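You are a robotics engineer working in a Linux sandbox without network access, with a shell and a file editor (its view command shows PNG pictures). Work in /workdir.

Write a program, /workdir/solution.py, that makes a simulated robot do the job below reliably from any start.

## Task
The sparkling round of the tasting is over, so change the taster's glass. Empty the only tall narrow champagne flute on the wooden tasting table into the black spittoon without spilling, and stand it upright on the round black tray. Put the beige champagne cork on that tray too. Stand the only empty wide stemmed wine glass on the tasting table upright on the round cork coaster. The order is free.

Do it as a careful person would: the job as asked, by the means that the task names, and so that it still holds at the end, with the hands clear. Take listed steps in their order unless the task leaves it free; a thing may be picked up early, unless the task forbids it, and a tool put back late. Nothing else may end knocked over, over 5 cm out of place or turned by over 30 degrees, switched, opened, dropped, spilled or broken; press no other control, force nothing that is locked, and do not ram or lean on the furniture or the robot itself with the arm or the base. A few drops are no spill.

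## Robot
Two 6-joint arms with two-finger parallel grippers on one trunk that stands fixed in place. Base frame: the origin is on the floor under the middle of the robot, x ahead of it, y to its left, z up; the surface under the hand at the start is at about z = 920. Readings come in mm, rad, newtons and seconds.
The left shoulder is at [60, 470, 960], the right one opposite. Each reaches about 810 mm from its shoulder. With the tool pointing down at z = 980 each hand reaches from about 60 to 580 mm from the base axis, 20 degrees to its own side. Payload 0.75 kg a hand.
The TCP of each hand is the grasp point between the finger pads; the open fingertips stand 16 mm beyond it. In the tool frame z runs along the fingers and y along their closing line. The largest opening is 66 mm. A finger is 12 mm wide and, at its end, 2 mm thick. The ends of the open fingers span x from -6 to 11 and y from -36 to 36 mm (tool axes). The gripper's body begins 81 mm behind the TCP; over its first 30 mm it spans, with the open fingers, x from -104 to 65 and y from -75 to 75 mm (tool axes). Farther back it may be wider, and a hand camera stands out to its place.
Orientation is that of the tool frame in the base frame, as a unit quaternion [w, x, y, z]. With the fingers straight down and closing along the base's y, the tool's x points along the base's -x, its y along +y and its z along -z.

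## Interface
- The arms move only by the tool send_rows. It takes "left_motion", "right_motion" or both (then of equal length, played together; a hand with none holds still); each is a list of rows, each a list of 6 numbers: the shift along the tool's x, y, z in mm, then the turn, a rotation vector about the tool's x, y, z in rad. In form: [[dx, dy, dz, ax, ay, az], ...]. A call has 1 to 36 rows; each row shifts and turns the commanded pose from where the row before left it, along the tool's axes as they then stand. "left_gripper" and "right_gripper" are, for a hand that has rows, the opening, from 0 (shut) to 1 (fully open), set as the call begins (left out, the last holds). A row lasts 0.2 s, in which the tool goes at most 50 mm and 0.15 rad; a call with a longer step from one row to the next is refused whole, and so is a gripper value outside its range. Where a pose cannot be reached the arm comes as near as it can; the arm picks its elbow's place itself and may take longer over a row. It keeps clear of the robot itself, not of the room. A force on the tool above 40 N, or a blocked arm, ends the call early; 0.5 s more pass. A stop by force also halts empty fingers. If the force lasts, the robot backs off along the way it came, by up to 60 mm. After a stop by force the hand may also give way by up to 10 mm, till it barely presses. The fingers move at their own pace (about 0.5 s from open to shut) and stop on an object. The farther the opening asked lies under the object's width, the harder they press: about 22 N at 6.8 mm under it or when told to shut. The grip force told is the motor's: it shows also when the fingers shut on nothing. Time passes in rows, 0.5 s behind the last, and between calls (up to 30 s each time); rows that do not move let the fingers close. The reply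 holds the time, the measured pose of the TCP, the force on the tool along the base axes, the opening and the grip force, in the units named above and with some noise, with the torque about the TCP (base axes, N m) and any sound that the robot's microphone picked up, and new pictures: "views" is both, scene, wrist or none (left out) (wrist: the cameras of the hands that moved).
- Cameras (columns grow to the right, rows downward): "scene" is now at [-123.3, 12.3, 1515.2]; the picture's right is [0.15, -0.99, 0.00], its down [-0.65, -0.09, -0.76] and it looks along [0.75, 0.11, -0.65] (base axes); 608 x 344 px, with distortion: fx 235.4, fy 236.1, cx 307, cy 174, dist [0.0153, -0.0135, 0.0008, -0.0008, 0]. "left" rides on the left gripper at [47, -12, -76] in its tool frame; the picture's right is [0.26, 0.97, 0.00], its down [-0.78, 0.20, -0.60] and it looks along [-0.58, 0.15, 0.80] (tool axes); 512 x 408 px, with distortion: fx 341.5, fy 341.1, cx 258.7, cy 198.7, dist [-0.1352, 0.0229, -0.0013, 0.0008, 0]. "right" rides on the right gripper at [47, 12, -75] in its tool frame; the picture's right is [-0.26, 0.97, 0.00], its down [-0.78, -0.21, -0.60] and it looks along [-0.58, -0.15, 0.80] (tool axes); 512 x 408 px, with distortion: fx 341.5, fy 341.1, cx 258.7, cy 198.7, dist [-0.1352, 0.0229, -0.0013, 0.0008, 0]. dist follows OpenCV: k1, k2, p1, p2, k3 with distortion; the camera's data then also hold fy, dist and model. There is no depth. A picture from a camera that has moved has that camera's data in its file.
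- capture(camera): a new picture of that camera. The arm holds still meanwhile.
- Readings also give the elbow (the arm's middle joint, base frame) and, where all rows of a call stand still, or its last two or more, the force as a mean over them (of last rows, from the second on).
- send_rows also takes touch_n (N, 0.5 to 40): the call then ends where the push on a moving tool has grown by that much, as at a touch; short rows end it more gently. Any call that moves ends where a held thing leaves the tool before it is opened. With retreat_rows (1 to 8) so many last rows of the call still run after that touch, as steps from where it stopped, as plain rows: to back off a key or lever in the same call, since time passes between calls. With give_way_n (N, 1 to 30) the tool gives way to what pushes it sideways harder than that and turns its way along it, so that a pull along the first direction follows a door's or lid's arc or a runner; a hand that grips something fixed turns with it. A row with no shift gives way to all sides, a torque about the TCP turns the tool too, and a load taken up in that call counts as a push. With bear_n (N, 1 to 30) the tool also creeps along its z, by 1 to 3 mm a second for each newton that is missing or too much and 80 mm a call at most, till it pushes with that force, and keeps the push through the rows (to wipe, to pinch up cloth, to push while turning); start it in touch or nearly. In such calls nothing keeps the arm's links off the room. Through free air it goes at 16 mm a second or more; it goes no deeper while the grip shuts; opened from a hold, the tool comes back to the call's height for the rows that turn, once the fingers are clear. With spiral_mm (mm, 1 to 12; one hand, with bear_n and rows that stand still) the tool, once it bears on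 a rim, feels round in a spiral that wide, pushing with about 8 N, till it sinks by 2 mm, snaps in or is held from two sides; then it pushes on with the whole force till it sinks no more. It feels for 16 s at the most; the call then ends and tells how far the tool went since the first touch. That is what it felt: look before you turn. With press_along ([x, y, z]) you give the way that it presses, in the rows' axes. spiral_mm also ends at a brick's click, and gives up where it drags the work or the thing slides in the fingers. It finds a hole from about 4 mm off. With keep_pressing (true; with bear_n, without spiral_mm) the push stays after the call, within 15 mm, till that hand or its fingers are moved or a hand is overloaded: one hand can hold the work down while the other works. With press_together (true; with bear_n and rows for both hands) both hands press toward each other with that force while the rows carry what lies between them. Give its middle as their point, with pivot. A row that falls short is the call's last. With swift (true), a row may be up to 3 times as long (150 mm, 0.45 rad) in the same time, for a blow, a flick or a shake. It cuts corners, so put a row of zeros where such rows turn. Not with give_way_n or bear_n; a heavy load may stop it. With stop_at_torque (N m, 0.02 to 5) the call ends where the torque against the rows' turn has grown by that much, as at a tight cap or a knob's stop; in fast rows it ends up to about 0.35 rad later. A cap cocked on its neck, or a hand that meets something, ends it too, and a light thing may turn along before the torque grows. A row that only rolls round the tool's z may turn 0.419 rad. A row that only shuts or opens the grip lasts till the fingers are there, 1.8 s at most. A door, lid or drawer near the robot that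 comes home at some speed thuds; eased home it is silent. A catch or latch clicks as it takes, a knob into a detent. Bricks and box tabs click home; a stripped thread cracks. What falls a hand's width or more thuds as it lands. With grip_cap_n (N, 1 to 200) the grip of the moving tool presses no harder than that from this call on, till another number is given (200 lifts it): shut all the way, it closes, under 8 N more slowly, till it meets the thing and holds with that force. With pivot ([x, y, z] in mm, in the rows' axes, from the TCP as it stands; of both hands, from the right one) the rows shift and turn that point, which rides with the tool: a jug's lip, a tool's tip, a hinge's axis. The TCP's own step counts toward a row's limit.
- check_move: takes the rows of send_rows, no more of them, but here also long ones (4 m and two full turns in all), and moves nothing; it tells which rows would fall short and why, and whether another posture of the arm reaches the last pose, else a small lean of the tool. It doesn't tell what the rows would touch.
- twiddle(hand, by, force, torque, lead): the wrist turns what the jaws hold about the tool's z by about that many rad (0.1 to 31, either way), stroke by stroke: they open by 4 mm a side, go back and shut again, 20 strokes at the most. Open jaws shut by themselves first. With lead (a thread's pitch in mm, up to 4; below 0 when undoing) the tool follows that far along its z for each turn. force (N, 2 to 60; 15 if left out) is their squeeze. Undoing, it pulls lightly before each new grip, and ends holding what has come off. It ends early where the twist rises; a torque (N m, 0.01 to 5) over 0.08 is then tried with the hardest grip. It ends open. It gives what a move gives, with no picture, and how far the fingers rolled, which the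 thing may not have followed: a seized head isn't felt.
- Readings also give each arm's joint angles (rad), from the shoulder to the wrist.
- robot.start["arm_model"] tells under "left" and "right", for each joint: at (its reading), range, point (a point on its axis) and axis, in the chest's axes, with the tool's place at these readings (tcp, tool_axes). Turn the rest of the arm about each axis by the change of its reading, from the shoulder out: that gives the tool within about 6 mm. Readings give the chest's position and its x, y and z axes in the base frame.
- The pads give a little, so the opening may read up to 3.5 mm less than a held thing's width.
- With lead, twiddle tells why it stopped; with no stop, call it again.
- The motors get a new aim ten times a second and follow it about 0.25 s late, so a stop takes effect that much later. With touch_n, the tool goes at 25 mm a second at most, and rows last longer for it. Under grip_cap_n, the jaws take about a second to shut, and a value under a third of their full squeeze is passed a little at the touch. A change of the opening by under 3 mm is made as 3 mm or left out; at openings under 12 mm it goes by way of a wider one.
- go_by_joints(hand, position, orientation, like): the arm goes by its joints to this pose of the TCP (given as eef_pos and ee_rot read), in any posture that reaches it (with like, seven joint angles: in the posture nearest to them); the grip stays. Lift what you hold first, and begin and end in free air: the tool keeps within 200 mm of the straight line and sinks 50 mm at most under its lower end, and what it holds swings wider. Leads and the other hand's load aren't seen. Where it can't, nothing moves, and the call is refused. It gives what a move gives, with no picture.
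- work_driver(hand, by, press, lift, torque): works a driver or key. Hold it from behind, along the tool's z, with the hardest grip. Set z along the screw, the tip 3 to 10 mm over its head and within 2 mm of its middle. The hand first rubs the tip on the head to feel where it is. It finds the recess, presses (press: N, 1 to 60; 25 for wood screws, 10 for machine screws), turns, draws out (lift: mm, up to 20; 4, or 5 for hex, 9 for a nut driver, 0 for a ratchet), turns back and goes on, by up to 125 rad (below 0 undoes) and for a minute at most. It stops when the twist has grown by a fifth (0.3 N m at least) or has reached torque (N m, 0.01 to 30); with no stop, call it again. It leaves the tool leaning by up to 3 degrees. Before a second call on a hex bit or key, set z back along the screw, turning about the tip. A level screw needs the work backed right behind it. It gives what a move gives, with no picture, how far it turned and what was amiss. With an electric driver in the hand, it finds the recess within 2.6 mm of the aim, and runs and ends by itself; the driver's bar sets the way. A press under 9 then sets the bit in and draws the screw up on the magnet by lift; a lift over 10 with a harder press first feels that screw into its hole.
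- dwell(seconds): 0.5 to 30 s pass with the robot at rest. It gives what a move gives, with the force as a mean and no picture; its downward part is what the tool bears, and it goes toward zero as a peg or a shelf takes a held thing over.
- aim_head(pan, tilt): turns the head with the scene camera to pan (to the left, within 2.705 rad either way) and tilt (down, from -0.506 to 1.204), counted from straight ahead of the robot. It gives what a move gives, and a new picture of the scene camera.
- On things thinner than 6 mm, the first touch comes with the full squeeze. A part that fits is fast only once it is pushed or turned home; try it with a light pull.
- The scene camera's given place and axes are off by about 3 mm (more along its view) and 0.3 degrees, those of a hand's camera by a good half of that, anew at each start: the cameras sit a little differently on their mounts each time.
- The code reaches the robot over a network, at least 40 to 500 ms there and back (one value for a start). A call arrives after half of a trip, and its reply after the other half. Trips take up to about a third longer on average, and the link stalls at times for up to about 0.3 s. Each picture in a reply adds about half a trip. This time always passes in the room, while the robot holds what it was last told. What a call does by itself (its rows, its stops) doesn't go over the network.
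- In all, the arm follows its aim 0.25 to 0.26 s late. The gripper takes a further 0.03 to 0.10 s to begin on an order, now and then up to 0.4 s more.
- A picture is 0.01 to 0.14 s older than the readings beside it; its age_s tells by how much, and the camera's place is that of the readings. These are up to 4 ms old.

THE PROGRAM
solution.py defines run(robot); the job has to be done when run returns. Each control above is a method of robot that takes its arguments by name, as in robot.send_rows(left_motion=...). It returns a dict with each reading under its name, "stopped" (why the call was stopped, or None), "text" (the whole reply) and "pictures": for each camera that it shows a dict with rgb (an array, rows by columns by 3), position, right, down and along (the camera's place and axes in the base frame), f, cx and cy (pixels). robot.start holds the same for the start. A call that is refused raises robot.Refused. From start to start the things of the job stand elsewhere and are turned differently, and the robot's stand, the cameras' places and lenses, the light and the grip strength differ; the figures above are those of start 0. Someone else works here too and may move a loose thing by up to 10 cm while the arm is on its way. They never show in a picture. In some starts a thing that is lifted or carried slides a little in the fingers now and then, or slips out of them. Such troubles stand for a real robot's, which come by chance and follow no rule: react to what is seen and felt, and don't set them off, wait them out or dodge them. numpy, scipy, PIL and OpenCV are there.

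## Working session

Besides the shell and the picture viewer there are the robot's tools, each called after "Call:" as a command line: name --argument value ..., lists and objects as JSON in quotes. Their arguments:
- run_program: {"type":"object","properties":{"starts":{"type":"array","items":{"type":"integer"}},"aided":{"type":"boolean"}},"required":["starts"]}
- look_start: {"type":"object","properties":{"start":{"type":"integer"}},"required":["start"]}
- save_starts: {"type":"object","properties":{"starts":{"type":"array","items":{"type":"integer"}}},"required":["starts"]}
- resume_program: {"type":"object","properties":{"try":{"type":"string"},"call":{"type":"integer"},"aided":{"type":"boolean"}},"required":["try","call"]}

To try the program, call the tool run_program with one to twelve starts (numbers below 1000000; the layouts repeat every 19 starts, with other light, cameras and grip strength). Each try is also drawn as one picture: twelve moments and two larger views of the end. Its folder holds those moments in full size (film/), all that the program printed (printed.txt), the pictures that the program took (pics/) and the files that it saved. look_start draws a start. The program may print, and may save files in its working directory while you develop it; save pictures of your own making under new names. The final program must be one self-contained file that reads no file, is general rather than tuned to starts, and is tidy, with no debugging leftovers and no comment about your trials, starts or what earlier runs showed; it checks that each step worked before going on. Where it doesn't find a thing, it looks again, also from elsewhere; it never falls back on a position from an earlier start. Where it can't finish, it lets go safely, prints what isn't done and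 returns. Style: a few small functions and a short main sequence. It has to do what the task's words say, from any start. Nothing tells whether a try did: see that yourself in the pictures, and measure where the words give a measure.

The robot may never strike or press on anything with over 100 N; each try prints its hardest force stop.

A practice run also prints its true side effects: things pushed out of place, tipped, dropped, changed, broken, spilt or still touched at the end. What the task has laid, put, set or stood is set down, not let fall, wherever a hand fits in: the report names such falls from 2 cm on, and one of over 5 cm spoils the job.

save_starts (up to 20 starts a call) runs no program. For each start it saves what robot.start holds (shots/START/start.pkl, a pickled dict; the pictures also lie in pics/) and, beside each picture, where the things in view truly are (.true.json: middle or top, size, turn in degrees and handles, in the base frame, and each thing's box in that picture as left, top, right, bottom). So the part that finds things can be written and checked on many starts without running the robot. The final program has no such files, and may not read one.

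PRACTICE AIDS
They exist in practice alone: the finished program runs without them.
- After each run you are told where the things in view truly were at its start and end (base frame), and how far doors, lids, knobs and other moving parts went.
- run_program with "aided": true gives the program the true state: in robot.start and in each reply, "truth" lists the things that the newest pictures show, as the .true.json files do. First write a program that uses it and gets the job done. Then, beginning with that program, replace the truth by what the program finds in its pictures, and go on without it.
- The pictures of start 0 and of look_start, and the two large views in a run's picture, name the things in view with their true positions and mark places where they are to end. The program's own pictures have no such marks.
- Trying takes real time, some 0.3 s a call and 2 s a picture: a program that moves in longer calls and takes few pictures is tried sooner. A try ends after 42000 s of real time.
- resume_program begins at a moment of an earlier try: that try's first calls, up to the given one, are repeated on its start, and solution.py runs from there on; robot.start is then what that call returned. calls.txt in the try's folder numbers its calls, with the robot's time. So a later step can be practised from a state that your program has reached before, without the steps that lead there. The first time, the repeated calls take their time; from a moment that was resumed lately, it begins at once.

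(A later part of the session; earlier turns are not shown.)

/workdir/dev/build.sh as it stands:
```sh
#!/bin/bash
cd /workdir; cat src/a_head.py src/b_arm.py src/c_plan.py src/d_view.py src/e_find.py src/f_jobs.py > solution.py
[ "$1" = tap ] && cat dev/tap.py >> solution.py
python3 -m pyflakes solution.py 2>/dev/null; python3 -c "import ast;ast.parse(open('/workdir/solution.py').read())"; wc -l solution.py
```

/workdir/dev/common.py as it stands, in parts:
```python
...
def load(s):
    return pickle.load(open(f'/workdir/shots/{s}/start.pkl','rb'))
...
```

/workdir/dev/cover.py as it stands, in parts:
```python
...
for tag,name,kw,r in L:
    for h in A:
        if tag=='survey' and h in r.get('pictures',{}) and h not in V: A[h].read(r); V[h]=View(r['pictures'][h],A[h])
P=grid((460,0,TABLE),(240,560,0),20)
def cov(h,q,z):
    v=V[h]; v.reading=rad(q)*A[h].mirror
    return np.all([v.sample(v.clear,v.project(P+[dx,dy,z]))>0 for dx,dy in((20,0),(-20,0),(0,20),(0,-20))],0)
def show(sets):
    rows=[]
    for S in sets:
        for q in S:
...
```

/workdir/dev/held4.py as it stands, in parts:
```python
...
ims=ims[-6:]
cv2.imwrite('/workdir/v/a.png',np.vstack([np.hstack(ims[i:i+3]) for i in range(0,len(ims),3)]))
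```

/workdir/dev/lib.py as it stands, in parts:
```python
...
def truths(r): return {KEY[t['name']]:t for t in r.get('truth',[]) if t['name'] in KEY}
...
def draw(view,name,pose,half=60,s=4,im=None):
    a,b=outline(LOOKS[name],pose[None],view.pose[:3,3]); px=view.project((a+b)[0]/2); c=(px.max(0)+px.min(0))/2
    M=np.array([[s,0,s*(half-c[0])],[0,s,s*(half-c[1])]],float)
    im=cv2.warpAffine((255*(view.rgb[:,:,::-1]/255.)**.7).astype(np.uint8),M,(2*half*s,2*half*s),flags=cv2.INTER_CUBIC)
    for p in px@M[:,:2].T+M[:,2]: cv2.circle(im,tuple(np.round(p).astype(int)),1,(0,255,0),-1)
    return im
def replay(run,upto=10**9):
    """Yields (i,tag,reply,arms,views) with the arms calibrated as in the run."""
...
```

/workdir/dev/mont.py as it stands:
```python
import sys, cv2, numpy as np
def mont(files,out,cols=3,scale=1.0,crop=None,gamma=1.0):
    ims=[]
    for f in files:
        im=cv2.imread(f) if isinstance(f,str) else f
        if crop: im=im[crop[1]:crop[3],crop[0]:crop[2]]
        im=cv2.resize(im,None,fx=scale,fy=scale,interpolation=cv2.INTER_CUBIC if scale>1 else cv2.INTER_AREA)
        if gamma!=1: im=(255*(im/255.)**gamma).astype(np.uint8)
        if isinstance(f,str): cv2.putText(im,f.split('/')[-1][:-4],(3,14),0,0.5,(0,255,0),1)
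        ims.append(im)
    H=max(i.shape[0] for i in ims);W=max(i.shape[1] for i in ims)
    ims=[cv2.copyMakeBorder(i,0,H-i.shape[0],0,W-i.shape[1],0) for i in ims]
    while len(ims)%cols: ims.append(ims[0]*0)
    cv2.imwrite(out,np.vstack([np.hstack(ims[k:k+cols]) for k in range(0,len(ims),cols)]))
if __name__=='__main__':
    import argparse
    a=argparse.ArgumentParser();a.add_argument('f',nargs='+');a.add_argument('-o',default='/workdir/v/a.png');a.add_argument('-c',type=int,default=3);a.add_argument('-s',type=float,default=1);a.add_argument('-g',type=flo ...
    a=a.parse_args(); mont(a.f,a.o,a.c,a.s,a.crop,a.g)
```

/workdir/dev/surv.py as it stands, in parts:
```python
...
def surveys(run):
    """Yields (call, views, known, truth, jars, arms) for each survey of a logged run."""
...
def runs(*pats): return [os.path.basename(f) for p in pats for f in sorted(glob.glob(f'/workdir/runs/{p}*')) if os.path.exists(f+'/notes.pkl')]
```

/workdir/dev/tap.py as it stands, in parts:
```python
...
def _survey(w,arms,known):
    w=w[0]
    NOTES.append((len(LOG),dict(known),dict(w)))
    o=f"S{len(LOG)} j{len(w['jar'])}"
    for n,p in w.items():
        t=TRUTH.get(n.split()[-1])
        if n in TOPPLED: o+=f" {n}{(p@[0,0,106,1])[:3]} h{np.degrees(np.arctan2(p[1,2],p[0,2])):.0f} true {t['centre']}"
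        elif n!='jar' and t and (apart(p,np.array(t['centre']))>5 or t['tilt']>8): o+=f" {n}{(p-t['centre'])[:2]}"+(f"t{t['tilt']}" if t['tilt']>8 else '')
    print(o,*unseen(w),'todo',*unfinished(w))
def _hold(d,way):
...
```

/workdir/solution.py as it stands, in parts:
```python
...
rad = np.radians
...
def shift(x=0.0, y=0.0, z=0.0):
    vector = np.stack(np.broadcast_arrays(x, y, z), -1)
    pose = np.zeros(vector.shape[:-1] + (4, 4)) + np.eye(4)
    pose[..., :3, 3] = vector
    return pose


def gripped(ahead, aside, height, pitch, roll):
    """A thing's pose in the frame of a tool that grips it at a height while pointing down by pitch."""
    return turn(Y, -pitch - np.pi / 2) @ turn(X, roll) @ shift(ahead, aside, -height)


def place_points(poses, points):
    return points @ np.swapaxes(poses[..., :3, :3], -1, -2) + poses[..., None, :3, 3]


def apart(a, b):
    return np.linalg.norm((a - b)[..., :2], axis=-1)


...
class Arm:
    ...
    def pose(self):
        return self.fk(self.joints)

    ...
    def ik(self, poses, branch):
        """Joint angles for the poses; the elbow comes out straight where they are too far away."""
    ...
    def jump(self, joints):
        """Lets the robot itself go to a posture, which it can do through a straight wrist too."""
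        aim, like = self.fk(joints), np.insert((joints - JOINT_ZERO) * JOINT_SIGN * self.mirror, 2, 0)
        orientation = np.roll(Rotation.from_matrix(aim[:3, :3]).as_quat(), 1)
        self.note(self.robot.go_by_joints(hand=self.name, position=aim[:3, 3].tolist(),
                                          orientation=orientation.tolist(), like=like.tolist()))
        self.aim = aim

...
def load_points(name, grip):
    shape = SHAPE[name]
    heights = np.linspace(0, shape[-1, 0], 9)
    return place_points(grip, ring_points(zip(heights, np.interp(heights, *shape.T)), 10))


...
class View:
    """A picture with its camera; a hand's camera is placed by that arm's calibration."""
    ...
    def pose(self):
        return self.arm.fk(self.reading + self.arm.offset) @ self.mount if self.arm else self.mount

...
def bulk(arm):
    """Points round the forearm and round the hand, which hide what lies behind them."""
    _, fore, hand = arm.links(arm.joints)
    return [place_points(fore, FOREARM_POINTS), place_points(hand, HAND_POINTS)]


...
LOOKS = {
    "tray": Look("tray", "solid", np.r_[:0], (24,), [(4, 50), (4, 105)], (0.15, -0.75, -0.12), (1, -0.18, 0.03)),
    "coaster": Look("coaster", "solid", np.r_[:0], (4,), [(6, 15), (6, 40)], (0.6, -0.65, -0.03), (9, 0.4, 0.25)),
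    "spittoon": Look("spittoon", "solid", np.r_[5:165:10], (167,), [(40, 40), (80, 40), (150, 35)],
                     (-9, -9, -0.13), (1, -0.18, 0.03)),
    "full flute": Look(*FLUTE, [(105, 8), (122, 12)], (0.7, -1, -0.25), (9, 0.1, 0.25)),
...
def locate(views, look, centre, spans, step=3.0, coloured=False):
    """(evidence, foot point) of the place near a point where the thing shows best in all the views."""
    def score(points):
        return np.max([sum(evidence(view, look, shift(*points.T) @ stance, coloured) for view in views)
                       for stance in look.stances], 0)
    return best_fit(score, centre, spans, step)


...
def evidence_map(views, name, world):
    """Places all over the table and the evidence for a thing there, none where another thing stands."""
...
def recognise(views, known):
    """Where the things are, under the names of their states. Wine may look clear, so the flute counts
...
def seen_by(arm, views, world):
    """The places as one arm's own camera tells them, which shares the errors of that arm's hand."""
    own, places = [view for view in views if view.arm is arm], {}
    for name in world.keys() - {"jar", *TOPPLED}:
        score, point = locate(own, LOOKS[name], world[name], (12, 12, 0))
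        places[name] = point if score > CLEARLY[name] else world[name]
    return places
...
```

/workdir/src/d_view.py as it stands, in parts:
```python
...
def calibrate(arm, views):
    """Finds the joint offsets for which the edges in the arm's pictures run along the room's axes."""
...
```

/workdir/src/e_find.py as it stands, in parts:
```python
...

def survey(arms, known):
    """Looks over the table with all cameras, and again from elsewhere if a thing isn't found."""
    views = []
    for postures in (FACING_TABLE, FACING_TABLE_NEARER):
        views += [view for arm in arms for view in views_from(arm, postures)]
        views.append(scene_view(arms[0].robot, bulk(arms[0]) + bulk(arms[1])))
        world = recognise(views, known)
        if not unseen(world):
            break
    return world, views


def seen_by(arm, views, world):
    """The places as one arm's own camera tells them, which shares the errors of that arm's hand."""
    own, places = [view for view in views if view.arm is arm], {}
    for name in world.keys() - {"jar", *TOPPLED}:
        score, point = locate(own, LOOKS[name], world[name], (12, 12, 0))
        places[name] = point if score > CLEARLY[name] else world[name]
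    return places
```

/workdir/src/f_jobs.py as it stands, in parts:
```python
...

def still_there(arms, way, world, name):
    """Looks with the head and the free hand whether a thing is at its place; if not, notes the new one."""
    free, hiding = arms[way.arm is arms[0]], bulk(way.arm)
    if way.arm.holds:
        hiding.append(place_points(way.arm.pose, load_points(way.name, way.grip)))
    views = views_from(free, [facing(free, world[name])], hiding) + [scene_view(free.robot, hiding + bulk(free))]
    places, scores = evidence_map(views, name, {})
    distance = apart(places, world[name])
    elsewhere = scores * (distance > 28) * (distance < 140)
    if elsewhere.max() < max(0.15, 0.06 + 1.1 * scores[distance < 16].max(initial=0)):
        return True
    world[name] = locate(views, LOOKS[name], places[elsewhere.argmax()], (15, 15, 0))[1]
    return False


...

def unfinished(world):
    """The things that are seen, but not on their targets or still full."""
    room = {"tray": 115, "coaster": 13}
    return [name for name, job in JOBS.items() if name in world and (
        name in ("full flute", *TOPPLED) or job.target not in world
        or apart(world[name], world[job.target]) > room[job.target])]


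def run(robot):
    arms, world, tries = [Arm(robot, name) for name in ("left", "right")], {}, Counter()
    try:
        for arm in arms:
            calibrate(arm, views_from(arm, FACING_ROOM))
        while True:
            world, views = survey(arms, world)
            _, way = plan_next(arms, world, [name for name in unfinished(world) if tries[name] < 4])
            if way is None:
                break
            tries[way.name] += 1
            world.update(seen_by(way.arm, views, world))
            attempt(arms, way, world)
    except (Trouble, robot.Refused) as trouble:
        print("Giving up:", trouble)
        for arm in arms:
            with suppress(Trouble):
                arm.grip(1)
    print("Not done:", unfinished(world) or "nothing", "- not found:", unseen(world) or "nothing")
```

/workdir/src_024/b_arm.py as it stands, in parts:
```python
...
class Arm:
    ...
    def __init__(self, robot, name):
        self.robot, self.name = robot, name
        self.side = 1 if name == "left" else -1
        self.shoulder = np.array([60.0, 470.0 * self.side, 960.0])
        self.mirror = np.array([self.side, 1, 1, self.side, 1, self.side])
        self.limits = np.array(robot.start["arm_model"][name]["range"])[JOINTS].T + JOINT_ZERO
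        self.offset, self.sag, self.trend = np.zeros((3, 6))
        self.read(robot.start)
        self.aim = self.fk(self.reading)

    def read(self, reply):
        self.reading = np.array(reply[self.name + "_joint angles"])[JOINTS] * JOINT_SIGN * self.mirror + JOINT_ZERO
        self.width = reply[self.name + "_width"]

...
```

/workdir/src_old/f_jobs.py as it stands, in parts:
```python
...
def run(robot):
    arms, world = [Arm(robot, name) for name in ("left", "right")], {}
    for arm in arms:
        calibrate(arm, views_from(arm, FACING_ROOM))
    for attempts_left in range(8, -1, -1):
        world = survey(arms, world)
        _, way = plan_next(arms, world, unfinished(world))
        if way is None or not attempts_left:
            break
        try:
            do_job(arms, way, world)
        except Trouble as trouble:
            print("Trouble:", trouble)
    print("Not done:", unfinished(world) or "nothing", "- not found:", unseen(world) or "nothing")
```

Call:
run_program --starts '[236]' --aided true

```text
start 236: the program ran to its end; ended at 1103 s after 384 calls; force stops 0; side effects: none; picture: runs/033_start236/film.png
truly, at the start (base frame, mm): champagne flute middle [286.0, 46.0, 1028.0], turned 171.0 degrees; spittoon middle [561.0, 76.0, 1003.0], turned 79.0 degrees; round tray middle [505.0, -191.0, 932.0], turned 93.0 degrees; champagne cork middle [260.0, -105.0, 944.0], turned 5.0 degrees; white wine glass middle [408.0, 395.0, 1026.0], turned 58.0 degrees; coaster middle [397.0, 162.0, 923.0], turned -164.0 degrees; jar lid middle [564.0, 431.0, 981.0], turned -94.0 degrees; jar lid middle [566.0, 509.0, 981.0], turned -92.0 degrees; jar lid middle [560.0, 353.0, 981.0], turned -87.0 degrees; jar lid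 middle [564.0, 587.0, 981.0], turned -101.0 degrees; aroma jar middle [564.0, 431.0, 952.0], turned -94.0 degrees; aroma jar middle [566.0, 509.0, 952.0], turned -92.0 degrees; dark chocolate middle [559.0, -437.0, 933.0], turned -157.0 degrees; aroma jar middle [560.0, 353.0, 952.0], turned -87.0 degrees; dark chocolate middle [571.0, -407.0, 933.0], turned 109.0 degrees; aroma jar middle [564.0, 587.0, 952.0], turned -101.0 degrees
truly, at the end (base frame, mm): champagne flute middle [526.0, -154.0, 1032.0], turned 124.0 degrees; spittoon middle [561.0, 76.0, 1003.0], turned 79.0 degrees; round tray middle [505.0, -191.0, 932.0], turned 93.0 degrees; champagne cork middle [467.0, -254.0, 948.0], turned -23.0 degrees; white wine glass middle [399.0, 157.0, 1032.0], turned 11.0 degrees; coaster middle [398.0, 161.0, 923.0], turned -165.0 degrees; jar lid middle [564.0, 431.0, 981.0], turned -94.0 degrees; jar lid middle [566.0, 509.0, 981.0], turned -92.0 degrees; jar lid middle [560.0, 353.0, 981.0], turned -87.0 degrees; jar lid middle [564.0, 587.0, 981.0], turned -101.0 degrees; aroma jar middle [564.0, 431.0, 952.0], turned -94.0 degrees; aroma jar middle [566.0, 509.0, 952.0], turned -92.0 degrees; dark chocolate middle [559.0, -437.0, 933.0], turned -157.0 degrees; dark chocolate middle [571.0, -407.0, 933.0], turned 109.0 degrees; aroma jar middle [560.0, 353.0, 952.0], turned -87.0 degrees; aroma jar middle [564.0, 587.0, 952.0], turned -101.0 degrees
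truly, parts that move: right table drawer slides from 0 (shut) to 340 (open) mm: 0 at the start, 0 to 0 on the way, 0 at the end; left table drawer slides from 0 (shut) to 340 (open) mm: 0 at the start, 0 to 0 on the way, 0 at the end
S48 j4 tray[5. 2.] coaster[14. -2.] spittoon[5. 4.] full flute[11.  0.] glass[13. -1.] todo full flute glass cork
  H 84 flute r [ 1.  0. -2.] t 2 w 49.3 d 9
S131 j4 tray[4. 3.] coaster[14. -2.] spittoon[5. 4.] glass[13. -1.] flute[7. 7.] todo glass cork
  H 146 glass l [13. -2.  2.] t 0 w 7.0 d 0
  H 148 glass l [12. -1.  1.] t 0 w 7.0 d 0
S195 j4 tray[5. 3.] coaster[14. -2.] glass[ 4. 12.] flute[7. 8.] todo glass cork
  H 211 glass l [12. -1.  5.] t 1 w 7.3 d 0
  H 213 glass l [13. -1.  6.] t 0 w 7.3 d 0
S259 j4 coaster[14. -2.] glass[ 4. 12.] flute[7. 7.] todo glass cork
  H 274 glass l [14. -1.  2.] t 1 w 7.0 d 0
  H 275 glass l [14. -1.  2.] t 1 w 7.0 d 0
S322 j4 coaster[14. -3.] glass[ 6. 11.] flute[7. 7.] todo cork
S385 j4 coaster[14. -2.] glass[13. -1.] flute[7. 7.] todo
Not done: nothing - not found: nothing
calls 385 cpu 260
```

```bash
cd /workdir; cp dev/solution_031.py solution.py
```

```text
(no output)
```

```bash
cd /workdir; cmp solution.py dev/solution_031.py && echo clean; cat runs/032_start236/pics/298_left.json | cut -c1-700; cat > dev/there.py <<'E'
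from lib import *
import json,copy,glob
np.set_printoptions(precision=1,suppress=True,linewidth=200)
for i,tag,r,A,V in replay('033_start236',48):
    for k,v in V.items():
        if k in A: A[k].mnt=v.mount
def pic(n):
    p=f'/workdir/runs/032_start236/pics/{n}'; d=json.load(open(p+'.json')); d['rgb']=cv2.imread(p+'.png')[:,:,::-1]; return d
def setarm(n,branch=1,width=66):
    d=pic(n); a=A[n.split('_')[1]]; M=np.eye(4); M[:3]=np.transpose([d[k] for k in("right","down","along","position")])
    a.reading=a.ik(M@np.linalg.inv(a.mnt),branch); a.width=width; return a,d
names=sorted(os.path.basename(p)[:-4] for p in glob.glob('/workdir/runs/032_start236/pics/*.png'))
views=[]
for n in names:
    if 255<=int(n[:3])<=276: a,d=setarm(n); views.append(View(d,a))
views.append(View(pic('278_scene'),hiding=[]))
w=recognise(views,{}); print({k:v for k,v in w.items() if k!='jar'}); own=seen_by(A['right'],views,w); print(own['spittoon'])
sp=own['spittoon']; ims=[]
for held,free,scene in (('296_right','298_left','301_scene'),('303_right','305_left','307_scene')):
  for b in (1,-1):
    a,_=setarm(held,b,52)
    if (a.reading<a.limits[0]).any() or (a.reading>a.limits[1]).any(): continue
    hiding=bulk(a)+[place_points(a.pose,load_points('flute',gripped(2,0,128,rad(2),0)))]
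    f,d=setarm(free); vs=[View(d,f,hiding),View(pic(scene),hiding=hiding)]
    places,scores=evidence_map(vs,'spittoon',{}); dist=apart(places,sp); el=scores*(dist>28)*(dist<140)
    new=locate(vs,LOOKS['spittoon'],places[el.argmax()],(15,15,0))
    print(held,b,'hand',a.pose[:3,3],'here',scores[dist<16].max().round(3),'else',el.max().round(3),places[el.argmax()],'->',round(new[0],2),new[1],'best',scores.max().round(3),places[scores.argmax()],[locate([v],LOOKS['spittoon'],sp,(36,36,0)) for v in vs])
    if b==1: ims+=[draw(v,'spittoon',shift(*p),half=80,s=2) for v in vs for p in (sp,new[1])]
mont(ims,'/workdir/v/a.png',4,1)
E
cd dev; python3 there.py
```

```text
clean
{"position": [258.8, 399.8, 1355.6], "right": [-0.1842, -0.8099, 0.5569], "down": [-0.9082, -0.0763, -0.4115], "along": [0.3757, -0.5815, -0.7215], "f": 341.5, "cx": 258.7, "cy": 198.7, "fy": 341.1, "dist": [-0.1352, 0.0229, -0.0013, 0.0008, 0], "model": "radial", "age_s": 0.02}
{'tray': array([ 507.5, -188.5,  920. ]), 'coaster': array([410.8, 159.9, 920. ]), 'spittoon': array([565.8,  80.5, 920. ]), 'glass': array([421.6, 394. , 920. ]), 'full flute': array([293.2,  50. , 920. ]), 'cork': array([ 549.6, -184.1,  924. ])}
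[562.   81.2 920. ]
296_right 1 hand [ 417.3   74.8 1155.4] here 0.358 else 0.289 [584.  60. 920.] -> 0.36 [575.4  73.5 920. ] best 0.358 [568.  64. 920.] [(np.float64(0.36005488717026196), array([575.5,  73.4, 920. ])), (np.float64(0.020235117637856976), array([575.9,  85. , 920. ]))]
296_right -1 hand [ 412.6   75.4 1156.4] here 0.358 else 0.289 [584.  60. 920.] -> 0.36 [575.4  73.5 920. ] best 0.358 [568.  64. 920.] [(np.float64(0.36005488717026196), array([575.5,  73.4, 920. ])), (np.float64(0.013169417788936516), array([582.6,  85. , 920. ]))]
303_right 1 hand [ 445.5   91.3 1147.1] here 0.223 else 0.207 [588.  64. 920.] -> 0.23 [576.8  71.9 920. ] best 0.223 [568.  64. 920.] [(np.float64(0.22640074191909032), array([577. ,  71.9, 920. ])), (np.float64(0.009914327414693455), array([548.5,  87.6, 920. ]))]
303_right -1 hand [ 441.    92.4 1148. ] here 0.234 else 0.204 [588.  64. 920.] -> 0.24 [576.8  71.9 920. ] best 0.234 [568.  64. 920.] [(np.float64(0.237312134731169), array([577. ,  71.5, 920. ])), (np.float64(0.008037900350102422), array([596.1,  98.5, 920. ]))]
```

View /workdir/v/a.png

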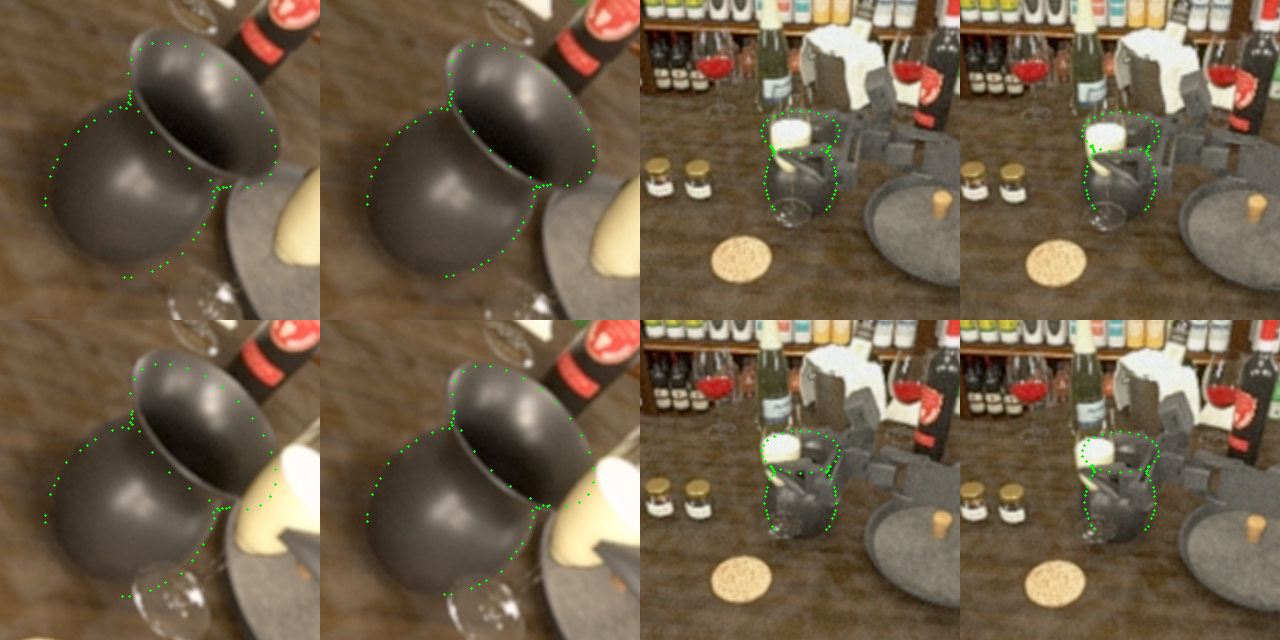

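```bash
cd /workdir/dev; python3 - <<'E'
s=open('there.py').read()
s=s.replace("views=[]\n","""for h in A:
    old=A[h].offset.copy(); A[h].offset=np.zeros(6); vs=[]
    for n in names:
        if 2<=int(n[:3])<=34 and n.endswith(h): a,d=setarm(n); vs.append(View(d,a))
    calibrate(A[h],vs); print(h,len(vs),np.degrees(old),np.degrees(A[h].offset))
for n in names:
    if 'scene' in n and int(n[:3]) in (67,143,212,278,328,372): print(n,locate([View(pic(n))],LOOKS['spittoon'],(561,76,920),(15,15,0)))
views=[]
""",1)
open('there2.py','w').write(s)
E
python3 there2.py; sed -n 293,326p ../runs/032_start236/calls.txt | tr '\n' ';'
```

```text
left 5 [ 0.3 -0.2 -0.2 -1.  -3.8  2.4] [ 0.5 -0.2 -0.2 -0.9 -4.1  2.4]
right 5 [ 0.   0.1  0.1 -0.1 -0.7 -2.5] [-0.   0.2  0.2 -0.  -0.5 -2.4]
067_scene (np.float64(0.2868279994943902), array([569.6,  79.4, 920. ]))
143_scene (np.float64(0.24543051276364655), array([568.1,  79.8, 920. ]))
212_scene (np.float64(0.2921976778275379), array([567.8,  80.9, 920. ]))
278_scene (np.float64(0.26699749145912977), array([567.8,  79.4, 920. ]))
328_scene (np.float64(0.3011300169328243), array([570. ,  78.2, 920. ]))
372_scene (np.float64(0.26410983142625877), array([571.1,  79. , 920. ]))
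{'tray': array([ 503. , -190.1,  920. ]), 'coaster': array([415.5, 158.5, 920. ]), 'spittoon': array([557.5,  75. , 920. ]), 'glass': array([425., 394., 920.]), 'full flute': array([288.4,  47.9, 920. ]), 'cork': array([ 543.4, -187.1,  924. ])}
[553.8  71.2 920. ]
296_right 1 hand [ 417.2   74.9 1153.3] here 0.208 else 0.325 [580.  60. 920.] -> 0.33 [582.6  68.6 920. ] best 0.325 [576.  60. 920.] [(np.float64(0.33358752346919346), array([582.6,  68.6, 920. ])), (np.float64(0.02030922717718925), array([576.6,  85.1, 920. ]))]
296_right -1 hand [ 414.1   75.2 1154. ] here 0.208 else 0.325 [580.  60. 920.] -> 0.33 [582.6  68.6 920. ] best 0.325 [576.  60. 920.] [(np.float64(0.33358752346919346), array([582.6,  68.6, 920. ])), (np.float64(0.016220279050637634), array([580.8,  82.9, 920. ]))]
303_right 1 hand [ 445.4   91.4 1144.9] here 0.082 else 0.216 [580.  60. 920.] -> 0.22 [583.4  68.6 920. ] best 0.216 [576.  60. 920.] [(np.float64(0.22012549988553357), array([583.4,  68.6, 920. ])), (np.float64(0.0070006440114634815), array([592.4,  97.9, 920. ]))]
303_right -1 hand [ 442.4   92.2 1145.4] here 0.079 else 0.216 [580.  60. 920.] -> 0.22 [583.4  68.6 920. ] best 0.216 [576.  60. 920.] [(np.float64(0.22012549988553357), array([583.4,  68.6, 920. ])), (np.float64(0.0070006440114634815), array([592.4,  97.9, 920. ]))]
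293 848.8 s send_rows;294 850.1 s send_rows;295 851.6 s send_rows;296 852.9 s send_rows;297 854.3 s send_rows;298 856.0 s send_rows;299 857.3 s send_rows;300 858.7 s send_rows;301 860.9 s send_rows;302 865.1 s send_rows;303 870.1 s send_rows;304 877.7 s send_rows;305 878.7 s send_rows;306 881.0 s send_rows;307 882.0 s send_rows;308 884.5 s send_rows;309 885.5 s send_rows;310 887.7 s send_rows;311 888.7 s send_rows;312 891.6 s send_rows;313 892.6 s send_rows;314 900.3 s send_rows;315 907.7 s send_rows;316 908.7 s send_rows;317 911.0 s send_rows;318 912.0 s send_rows;319 914.5 s send_rows;320 915.5 s send_rows;321 917.7 s send_rows;322 918.7 s send_rows;323 921.7 s send_rows;324 922.6 s send_rows;325 930.4 s send_rows;326 931.7 s aim_head;
```

```bash
cd /workdir; rm -rf src_031; cp -r src src_031; python3 - <<'E'
def sub(f,*pairs):
    s=open(f).read()
    for a,b in pairs:
        assert s.count(a)==1,(f,a); s=s.replace(a,b)
    open(f,'w').write(s)
sub('src/b_arm.py',("        self.offset, self.sag, self.trend = np.zeros((3, 6))\n","        self.offset, self.sag, self.trend = np.zeros((3, 6))\n        self.sights = {}\n"))
s=open('src/e_find.py').read()
i,j=s.index('def survey('),s.index('def seen_by(')
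survey,seen=s[i:j],s[j:].rstrip('\n')+'\n\n\n'
survey=survey.replace("    return world, views\n","    for arm in arms:\n        arm.sights = seen_by(arm, views, world)\n    return world\n")
seen=seen.replace("(12, 12, 0)","(27, 27, 0)")
open('src/e_find.py','w').write(s[:i]+seen+survey)
sub('src/f_jobs.py',
('''    """Looks with the head and the free hand whether a thing is at its place; if not, notes the new one."""
''','''    """Looks with the head and the free hand whether a thing is at its place; if not, notes the new one.
    The free hand sees everything a little shifted against the working one, which is allowed for."""
'''),
('''    places, scores = evidence_map(views, name, {})
    distance = apart(places, world[name])
''','''    places, scores = evidence_map(views, name, {})
    skew = free.sights[name] - way.arm.sights[name]
    distance = apart(places, world[name] + skew)
'''),
("(15, 15, 0))[1]\n","(15, 15, 0))[1] - skew\n"),
('''def unfinished(world):
    """The things that are seen, but not on their targets or still full."""
    room = {"tray": 115, "coaster": 13}
''','''def unfinished(arms, world):
    """The things that are seen, but still full, toppled, or off their targets as both hands see it."""
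    room, accounts = {"tray": 115, "coaster": 13}, [{**world, **arm.sights} for arm in arms]
'''),
("        or apart(world[name], world[job.target]) > room[job.target])]","        or min(apart(places[name], places[job.target]) for places in accounts) > room[job.target])]"),
("world, views = survey(arms, world)","world = survey(arms, world)"),
("in unfinished(world) if tries","in unfinished(arms, world) if tries"),
("world.update(seen_by(way.arm, views, world))","world.update(way.arm.sights)"),
('unfinished(world) or "nothing"','unfinished(arms, world) or "nothing"'))
sub('dev/tap.py',("    w=w[0]\n",""),("*unfinished(w))","*unfinished(arms,w),'skew',*[np.round(arms[0].sights[n]-arms[1].sights[n])[:2] for n in ('spittoon','tray','coaster') if n in w])"))
E
diff -r src_031 src; cat dev/surv.py; ls runs/*/notes.pkl | wc -l; ls runs/*/notes.pkl | cut -d/ -f2 | tr '\n' ' '
```

```text
diff -r src_031/b_arm.py src/b_arm.py
20a21
>         self.sights = {}
diff -r src_031/e_find.py src/e_find.py
168a169,177
> def seen_by(arm, views, world):
>     """The places as one arm's own camera tells them, which shares the errors of that arm's hand."""
>     own, places = [view for view in views if view.arm is arm], {}
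>     for name in world.keys() - {"jar", *TOPPLED}:
>         score, point = locate(own, LOOKS[name], world[name], (27, 27, 0))
>         places[name] = point if score > CLEARLY[name] else world[name]
>     return places
> 
> 
178c187,189
<     return world, views
---
>     for arm in arms:
>         arm.sights = seen_by(arm, views, world)
>     return world
181,187d191
< def seen_by(arm, views, world):
<     """The places as one arm's own camera tells them, which shares the errors of that arm's hand."""
<     own, places = [view for view in views if view.arm is arm], {}
<     for name in world.keys() - {"jar", *TOPPLED}:
<         score, point = locate(own, LOOKS[name], world[name], (12, 12, 0))
<         places[name] = point if score > CLEARLY[name] else world[name]
<     return places
diff -r src_031/f_jobs.py src/f_jobs.py
4c4,5
<     """Looks with the head and the free hand whether a thing is at its place; if not, notes the new one."""
---
>     """Looks with the head and the free hand whether a thing is at its place; if not, notes the new one.
>     The free hand sees everything a little shifted against the working one, which is allowed for."""
10c11,12
<     distance = apart(places, world[name])
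---
>     skew = free.sights[name] - way.arm.sights[name]
>     distance = apart(places, world[name] + skew)
14c16
<     world[name] = locate(views, LOOKS[name], places[elsewhere.argmax()], (15, 15, 0))[1]
---
>     world[name] = locate(views, LOOKS[name], places[elsewhere.argmax()], (15, 15, 0))[1] - skew
151,153c153,155
< def unfinished(world):
<     """The things that are seen, but not on their targets or still full."""
<     room = {"tray": 115, "coaster": 13}
---
> def unfinished(arms, world):
>     """The things that are seen, but still full, toppled, or off their targets as both hands see it."""
>     room, accounts = {"tray": 115, "coaster": 13}, [{**world, **arm.sights} for arm in arms]
156c158
<         or apart(world[name], world[job.target]) > room[job.target])]
---
>         or min(apart(places[name], places[job.target]) for places in accounts) > room[job.target])]
165,166c167,168
<             world, views = survey(arms, world)
<             _, way = plan_next(arms, world, [name for name in unfinished(world) if tries[name] < 4])
---
>             world = survey(arms, world)
>             _, way = plan_next(arms, world, [name for name in unfinished(arms, world) if tries[name] < 4])
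170c172
<             world.update(seen_by(way.arm, views, world))
---
>             world.update(way.arm.sights)
177c179
<     print("Not done:", unfinished(world) or "nothing", "- not found:", unseen(world) or "nothing")
---
>     print("Not done:", unfinished(arms, world) or "nothing", "- not found:", unseen(world) or "nothing")
from lib import *
import glob
def surveys(run):
    """Yields (call, views, known, truth, jars, arms) for each survey of a logged run."""
    N={n[0]-1:n for n in pickle.load(open(f'/workdir/runs/{run}/notes.pkl','rb'))}; views=[]; T={}; J={}
    for i,tag,r,A,V in replay(run):
        T.update(truths(r))
        for t in r.get('truth',[]):
            if t['name'] in('jar lid','aroma jar'): J[round(t['centre'][1]/20)]=np.r_[t['centre'][:2],TABLE]
        if tag=='survey':
            for k,v in V.items():
                if k=='scene':
                    hid=[]
                    for _,fore,hand in (a.links(a.joints) for a in A.values()): hid+=[place_points(fore,FOREARM_POINTS),place_points(hand,HAND_POINTS)]
                    v=View(r['pictures'][k],hiding=hid)
                views.append(v)
        if i in N: yield i,views,N[i][1],dict(T),list(J.values()),A,N[i][2]; views=[]
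def runs(*pats): return [os.path.basename(f) for p in pats for f in sorted(glob.glob(f'/workdir/runs/{p}*')) if os.path.exists(f+'/notes.pkl')]
46
017_start0 017_start102 017_start108 018_start1 018_start10 018_start15 018_start17 018_start2 018_start3 018_start4 018_start9 019_start10 019_start2 019_start5 019_start6 019_start8 019_start9 021_start10 021_start11 021_start2 021_start5 021_start7 021_start8 022_start12 022_start13 022_start14 022_start16 023_start1 023_start18 023_start3 023_start4 025_start207 026_start1 026_start11 026_start13 026_start3 026_start6 026_start7 029_start13 029_start18 029_start204 029_start207 030_start13 030_start207 030_start8 033_start236 
```

```bash
cd /workdir/dev; cat > skew.py <<'E'
from surv import *
np.set_printoptions(precision=0,suppress=True,linewidth=200)
RUNS=runs('021','022','023','025','026','029','030','033')[int(sys.argv[1])::2]
n=0; G=[]; old=[]; new=[]
for run in RUNS:
    S={}
    for i,views,known,T,J,A,w in surveys(run):
        own={h:seen_by(a,views,w) for h,a in A.items()}; S[i]=(own,T)
        for h,a in A.items():
            vs=[v for v in views if v.arm is a]
            for name,p in own[h].items():
                n+=1; t=T[name.split()[-1]]
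                if apart(p,w[name])>14:
                    s,q=locate(vs,LOOKS[name],w[name],(12,12,0)); s2=locate(vs,LOOKS[name],p,(0,0,0))[0]
                    print(run,i,h,name,'own',(p-t['centre'])[:2],round(s2,2),'narrow',(q-t['centre'])[:2],round(s,2),'coaster',(own[h].get('coaster',p)-T['coaster']['centre'])[:2],'spit',(own[h].get('spittoon',p)-T['spittoon']['centre'])[:2])
        if 'glass' in w and 'coaster' in w and apart(w['glass'],w['coaster'])<40:
            G.append([apart(np.array(T['glass']['centre']),np.array(T['coaster']['centre'])),apart(w['glass'],w['coaster']),min(apart(o['glass'],o['coaster']) for o in own.values())])
    TT={}
    for i,tag,r,A,V in replay(run):
        TT.update(truths(r))
        if i in S: own,T=S[i]
        if 'still_there' in tag and V and 'scene' not in V:
            (h,v),=V.items(); o='left' if h=='right' else 'right'
            name='spittoon' if tag.startswith('full') else 'coaster' if 'glass' in tag else 'tray'
            mv=np.subtract(TT[name]['centre'],T[name]['centre'])*[1,1,0]
            s,p=locate([v],LOOKS[name],own[h][name]+mv,(36,36,0))
            if s>0.15:
                old.append(apart(p-mv,own[o][name])); new.append(apart(p-mv,own[h][name]))
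                if new[-1]>10 or np.abs(mv).max()>8: print(' there',run,i,name,'moved',mv[:2],'old %.0f new %.0f'%(old[-1],new[-1]),round(s,2))
G=np.array(G); print(n,'glass true/fused/own  mean',G.mean(0),'max',G.max(0),'over13',(G>13).sum(0),len(G))
print('still_there gap old mean %.1f max %.1f; new mean %.1f max %.1f'%(np.mean(old),max(old),np.mean(new),max(new)),len(new))
E
export OMP_NUM_THREADS=1; (python3 skew.py 0 > /tmp/o1.txt 2>&1 & python3 skew.py 1 > /tmp/o2.txt 2>&1; wait); cat /tmp/o1.txt /tmp/o2.txt | cut -c1-170
```

```text
022_start14 258 left flute own [  8. -15.] 0.25 narrow [  8. -15.] 0.25 coaster [ 2. -7.] spit [ 4. -9.]
022_start14 346 left flute own [  8. -15.] 0.23 narrow [  8. -15.] 0.23 coaster [ 2. -7.] spit [ 3. -9.]
023_start1 133 left flute own [ 11. -13.] 0.26 narrow [ 11. -13.] 0.26 coaster [ 4. -1.] spit [ 8. -3.]
023_start1 200 left flute own [ 11. -13.] 0.26 narrow [ 11. -13.] 0.26 coaster [ 4. -0.] spit [ 8. -3.]
023_start1 247 left flute own [ 10. -12.] 0.27 narrow [ 10. -12.] 0.27 coaster [ 5. -0.] spit [ 7. -2.]
025_start207 47 right spittoon own [-18. -24.] 0.67 narrow [-14. -14.] 0.49 coaster [-7. -3.] spit [-18. -24.]
025_start207 136 right spittoon own [-19. -24.] 0.67 narrow [-14. -14.] 0.52 coaster [-7. -2.] spit [-19. -24.]
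025_start207 202 right spittoon own [-19. -25.] 0.65 narrow [-15. -14.] 0.51 coaster [ -8. -12.] spit [-19. -25.]
 there 025_start207 155 coaster moved [0. 0.] old 12 new 12 0.57
029_start207 47 right spittoon own [-14. -18.] 0.69 narrow [-14. -16.] 0.68 coaster [-8. -2.] spit [-14. -18.]
029_start207 109 right spittoon own [-14. -20.] 0.67 narrow [-13. -16.] 0.64 coaster [ -5. -11.] spit [-14. -20.]
029_start207 177 right spittoon own [-15. -19.] 0.73 narrow [-13. -16.] 0.71 coaster [-7. -2.] spit [-15. -19.]
029_start207 213 right spittoon own [-16. -20.] 0.69 narrow [-14. -16.] 0.66 coaster [-7. -2.] spit [-16. -20.]
029_start207 281 right spittoon own [-15. -20.] 0.73 narrow [-14. -16.] 0.7 coaster [-6. -9.] spit [-15. -20.]
029_start207 342 right spittoon own [-15. -19.] 0.7 narrow [-13. -16.] 0.68 coaster [ -7. -10.] spit [-15. -19.]
030_start207 47 right spittoon own [-14. -20.] 0.66 narrow [-13. -16.] 0.63 coaster [ -5. -11.] spit [-14. -20.]
030_start207 109 right spittoon own [-14. -21.] 0.68 narrow [-13. -16.] 0.63 coaster [-7. -2.] spit [-14. -21.]
030_start207 188 right spittoon own [-14. -21.] 0.67 narrow [-13. -16.] 0.64 coaster [-5. -9.] spit [-14. -21.]
030_start207 249 right spittoon own [-14. -21.] 0.65 narrow [-13. -15.] 0.59 coaster [-8. -1.] spit [-14. -21.]
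033_start236 47 right coaster own [1. 9.] 0.79 narrow [1. 9.] 0.79 coaster [1. 9.] spit [1. 4.]
033_start236 130 right coaster own [ 2. 11.] 0.8 narrow [ 2. 11.] 0.8 coaster [ 2. 11.] spit [2. 6.]
033_start236 130 right glass own [ 5. 17.] 0.18 narrow [ 4. 14.] 0.17 coaster [ 2. 11.] spit [2. 6.]
033_start236 194 left glass own [16. -6.] 0.24 narrow [15. -3.] 0.17 coaster [14. -3.] spit [16. -5.]
033_start236 194 left spittoon own [16. -5.] 0.65 narrow [16. -5.] 0.65 coaster [14. -3.] spit [16. -5.]
033_start236 194 right coaster own [2. 9.] 0.78 narrow [2. 9.] 0.78 coaster [2. 9.] spit [2. 6.]
033_start236 258 left glass own [16. -5.] 0.24 narrow [15. -3.] 0.18 coaster [15. -3.] spit [15. -4.]
033_start236 258 left spittoon own [15. -4.] 0.6 narrow [15. -4.] 0.6 coaster [15. -3.] spit [15. -4.]
033_start236 258 right coaster own [1. 9.] 0.82 narrow [1. 9.] 0.82 coaster [1. 9.] spit [1. 6.]
033_start236 321 left glass own [16. -6.] 0.22 narrow [16. -4.] 0.21 coaster [15. -3.] spit [15. -5.]
033_start236 321 left spittoon own [15. -5.] 0.61 narrow [15. -5.] 0.61 coaster [15. -3.] spit [15. -5.]
033_start236 321 right coaster own [2. 8.] 0.85 narrow [2. 8.] 0.85 coaster [2. 8.] spit [1. 5.]
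033_start236 384 left spittoon own [16. -4.] 0.6 narrow [16. -4.] 0.6 coaster [15. -4.] spit [16. -4.]
033_start236 384 left cork own [15. -4.] 0.42 narrow [15. -4.] 0.42 coaster [15. -4.] spit [16. -4.]
033_start236 384 right coaster own [1. 9.] 0.74 narrow [1. 9.] 0.74 coaster [1. 9.] spit [1. 6.]
786 glass true/fused/own  mean [34.  8.  7.] max [192.  15.  15.] over13 [4 6 4] 26
still_there gap old mean 8.9 max 18.8; new mean 2.4 max 11.6 44
 there 021_start11 64 coaster moved [0. 0.] old 11 new 10 0.29
021_start5 47 left tray own [8. 0.] 1.08 narrow [8. 0.] 1.08 coaster [5. 3.] spit [7. 3.]
021_start5 47 right spittoon own [-10. -12.] 0.61 narrow [-10. -11.] 0.61 coaster [-5. -7.] spit [-10. -12.]
021_start5 116 right spittoon own [-10. -12.] 0.63 narrow [-10. -12.] 0.63 coaster [-5. -5.] spit [-10. -12.]
021_start5 197 left cork own [ 8. -2.] 0.37 narrow [ 7. -2.] 0.36 coaster [5. 3.] spit [8. 2.]
021_start5 197 right spittoon own [-10. -13.] 0.61 narrow [ -8. -12.] 0.6 coaster [-5. -7.] spit [-10. -13.]
021_start5 197 right glass own [-6. -8.] 0.17 narrow [-6. -8.] 0.17 coaster [-5. -7.] spit [-10. -13.]
021_start5 257 left cork own [ 9. -3.] 0.35 narrow [ 7. -1.] 0.32 coaster [5. 3.] spit [7. 2.]
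021_start5 257 right spittoon own [-10. -13.] 0.62 narrow [-10. -12.] 0.62 coaster [-4. -7.] spit [-10. -13.]
021_start8 47 left tray own [15. -5.] 1.29 narrow [14. -5.] 1.29 coaster [14. -4.] spit [16. -6.]
021_start8 47 right spittoon own [-2. -9.] 0.68 narrow [ -2. -10.] 0.67 coaster [ 1. -3.] spit [-2. -9.]
021_start8 47 right glass own [  1. -14.] 0.17 narrow [  1. -14.] 0.17 coaster [ 1. -3.] spit [-2. -9.]
021_start8 129 right spittoon own [ -5. -11.] 0.67 narrow [-0. -8.] 0.6 coaster [ 1. -5.] spit [ -5. -11.]
021_start8 191 left spittoon own [16. -8.] 0.61 narrow [15. -6.] 0.59 coaster [14. -5.] spit [16. -8.]
021_start8 191 left tray own [14. -6.] 1.17 narrow [14. -6.] 1.17 coaster [14. -5.] spit [16. -8.]
021_start8 260 left cork own [15. -4.] 0.45 narrow [13. -3.] 0.43 coaster [15. -4.] spit [15. -6.]
021_start8 260 left tray own [14. -6.] 1.21 narrow [14. -6.] 1.2 coaster [15. -4.] spit [15. -6.]
021_start8 260 right spittoon own [ -4. -12.] 0.7 narrow [ -4. -12.] 0.7 coaster [ 2. -5.] spit [ -4. -12.]
023_start18 47 left spittoon own [-8. 11.] 0.56 narrow [-5.  6.] 0.47 coaster [-3.  6.] spit [-8. 11.]
023_start18 47 left tray own [-3. 10.] 0.9 narrow [-3. 10.] 0.9 coaster [-3.  6.] spit [-8. 11.]
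023_start18 127 left spittoon own [-7. 11.] 0.61 narrow [-4.  5.] 0.52 coaster [-3.  6.] spit [-7. 11.]
023_start18 127 left tray own [-3. 10.] 1.01 narrow [-3. 10.] 1.01 coaster [-3.  6.] spit [-7. 11.]
023_start18 190 left spittoon own [-7. 12.] 1.03 narrow [-4.  5.] 0.82 coaster [-4.  5.] spit [-7. 12.]
023_start18 250 left spittoon own [-6. 11.] 1.06 narrow [-3.  4.] 0.88 coaster [-4.  6.] spit [-6. 11.]
023_start18 250 left fallen cork own [-35.  26.] 0.36 narrow [-3.  7.] 0.3 coaster [-4.  6.] spit [-6. 11.]
023_start18 250 right fallen cork own [-35.  26.] 0.66 narrow [-5. -4.] 0.56 coaster [-5. -7.] spit [-13. -10.]
023_start18 311 left spittoon own [-8. 12.] 1.04 narrow [-6.  6.] 0.9 coaster [-4.  5.] spit [-8. 12.]
023_start18 311 left fallen cork own [-35.  27.] 0.44 narrow [-4.  7.] 0.37 coaster [-4.  5.] spit [-8. 12.]
023_start18 371 left spittoon own [-6. 10.] 1.02 narrow [-4.  5.] 0.91 coaster [-3.  6.] spit [-6. 10.]
023_start18 432 left spittoon own [-7. 11.] 1.1 narrow [-4.  5.] 0.86 coaster [-4.  5.] spit [-7. 11.]
023_start18 490 left spittoon own [-7. 11.] 1.02 narrow [-3.  5.] 0.87 coaster [-4.  5.] spit [-7. 11.]
023_start18 490 left tray own [-1. 10.] 2.1 narrow [-1. 10.] 2.1 coaster [-4.  5.] spit [-7. 11.]
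023_start4 47 right spittoon own [-13. -12.] 0.47 narrow [-13. -11.] 0.47 coaster [ 3. -2.] spit [-13. -12.]
023_start4 47 right cork own [-8. -7.] 0.41 narrow [-8. -7.] 0.41 coaster [ 3. -2.] spit [-13. -12.]
023_start4 102 right spittoon own [-14. -13.] 0.42 narrow [-13. -12.] 0.42 coaster [ 3. -2.] spit [-14. -13.]
023_start4 184 right spittoon own [-14. -15.] 0.44 narrow [-14. -13.] 0.43 coaster [ 4. -2.] spit [-14. -15.]
023_start4 184 right cork own [-8. -7.] 0.32 narrow [-8. -7.] 0.32 coaster [ 4. -2.] spit [-14. -15.]
023_start4 250 right spittoon own [-14. -15.] 0.43 narrow [-12. -12.] 0.41 coaster [ 3. -1.] spit [-14. -15.]
023_start4 360 left fallen cork own [4. 4.] 0.4 narrow [4. 4.] 0.4 coaster [ 3. -2.] spit [-1.  3.]
023_start4 360 right spittoon own [-14. -14.] 0.42 narrow [-13. -12.] 0.42 coaster [ 3. -1.] spit [-14. -14.]
026_start1 47 right spittoon own [-7. -7.] 0.68 narrow [-7. -7.] 0.68 coaster [-4. -1.] spit [-7. -7.]
026_start1 147 right spittoon own [-8. -6.] 1.07 narrow [-8. -6.] 1.07 coaster [-3.  0.] spit [-8. -6.]
 there 029_start204 138 coaster moved [0. 0.] old 12 new 12 0.62
030_start8 47 left spittoon own [15. -8.] 0.79 narrow [14. -7.] 0.76 coaster [14. -6.] spit [15. -8.]
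030_start8 47 right coaster own [-1. -2.] 0.72 narrow [-1. -2.] 0.72 coaster [-1. -2.] spit [-5. -8.]
030_start8 112 left spittoon own [14. -7.] 0.76 narrow [13. -8.] 0.73 coaster [13. -6.] spit [14. -7.]
030_start8 112 left cork own [15. -9.] 0.41 narrow [13. -7.] 0.38 coaster [13. -6.] spit [14. -7.]
030_start8 112 left tray own [14. -9.] 1.24 narrow [14. -9.] 1.24 coaster [13. -6.] spit [14. -7.]
030_start8 112 right coaster own [-1. -2.] 0.85 narrow [-1. -2.] 0.85 coaster [-1. -2.] spit [-5. -8.]
030_start8 194 left spittoon own [16. -8.] 0.78 narrow [13. -7.] 0.75 coaster [14. -6.] spit [16. -8.]
030_start8 194 left cork own [15. -8.] 0.41 narrow [13. -7.] 0.39 coaster [14. -6.] spit [16. -8.]
030_start8 194 left tray own [14. -8.] 1.21 narrow [14. -8.] 1.21 coaster [14. -6.] spit [16. -8.]
030_start8 257 left spittoon own [16. -9.] 0.59 narrow [14. -7.] 0.57 coaster [14. -6.] spit [16. -9.]
030_start8 257 left cork own [16. -8.] 0.44 narrow [12. -6.] 0.38 coaster [14. -6.] spit [16. -9.]
030_start8 257 left tray own [14. -7.] 1.14 narrow [14. -7.] 1.14 coaster [14. -6.] spit [16. -9.]
030_start8 257 right glass own [-2. -3.] 0.23 narrow [-0. -2.] 0.21 coaster [-1. -2.] spit [-4. -7.]
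030_start8 257 right coaster own [-1. -2.] 0.78 narrow [-1. -2.] 0.78 coaster [-1. -2.] spit [-4. -7.]
748 glass true/fused/own  mean [7. 8. 8.] max [10. 12. 10.] over13 [0 0 0] 19
still_there gap old mean 11.3 max 21.7; new mean 3.6 max 12.1 47
```

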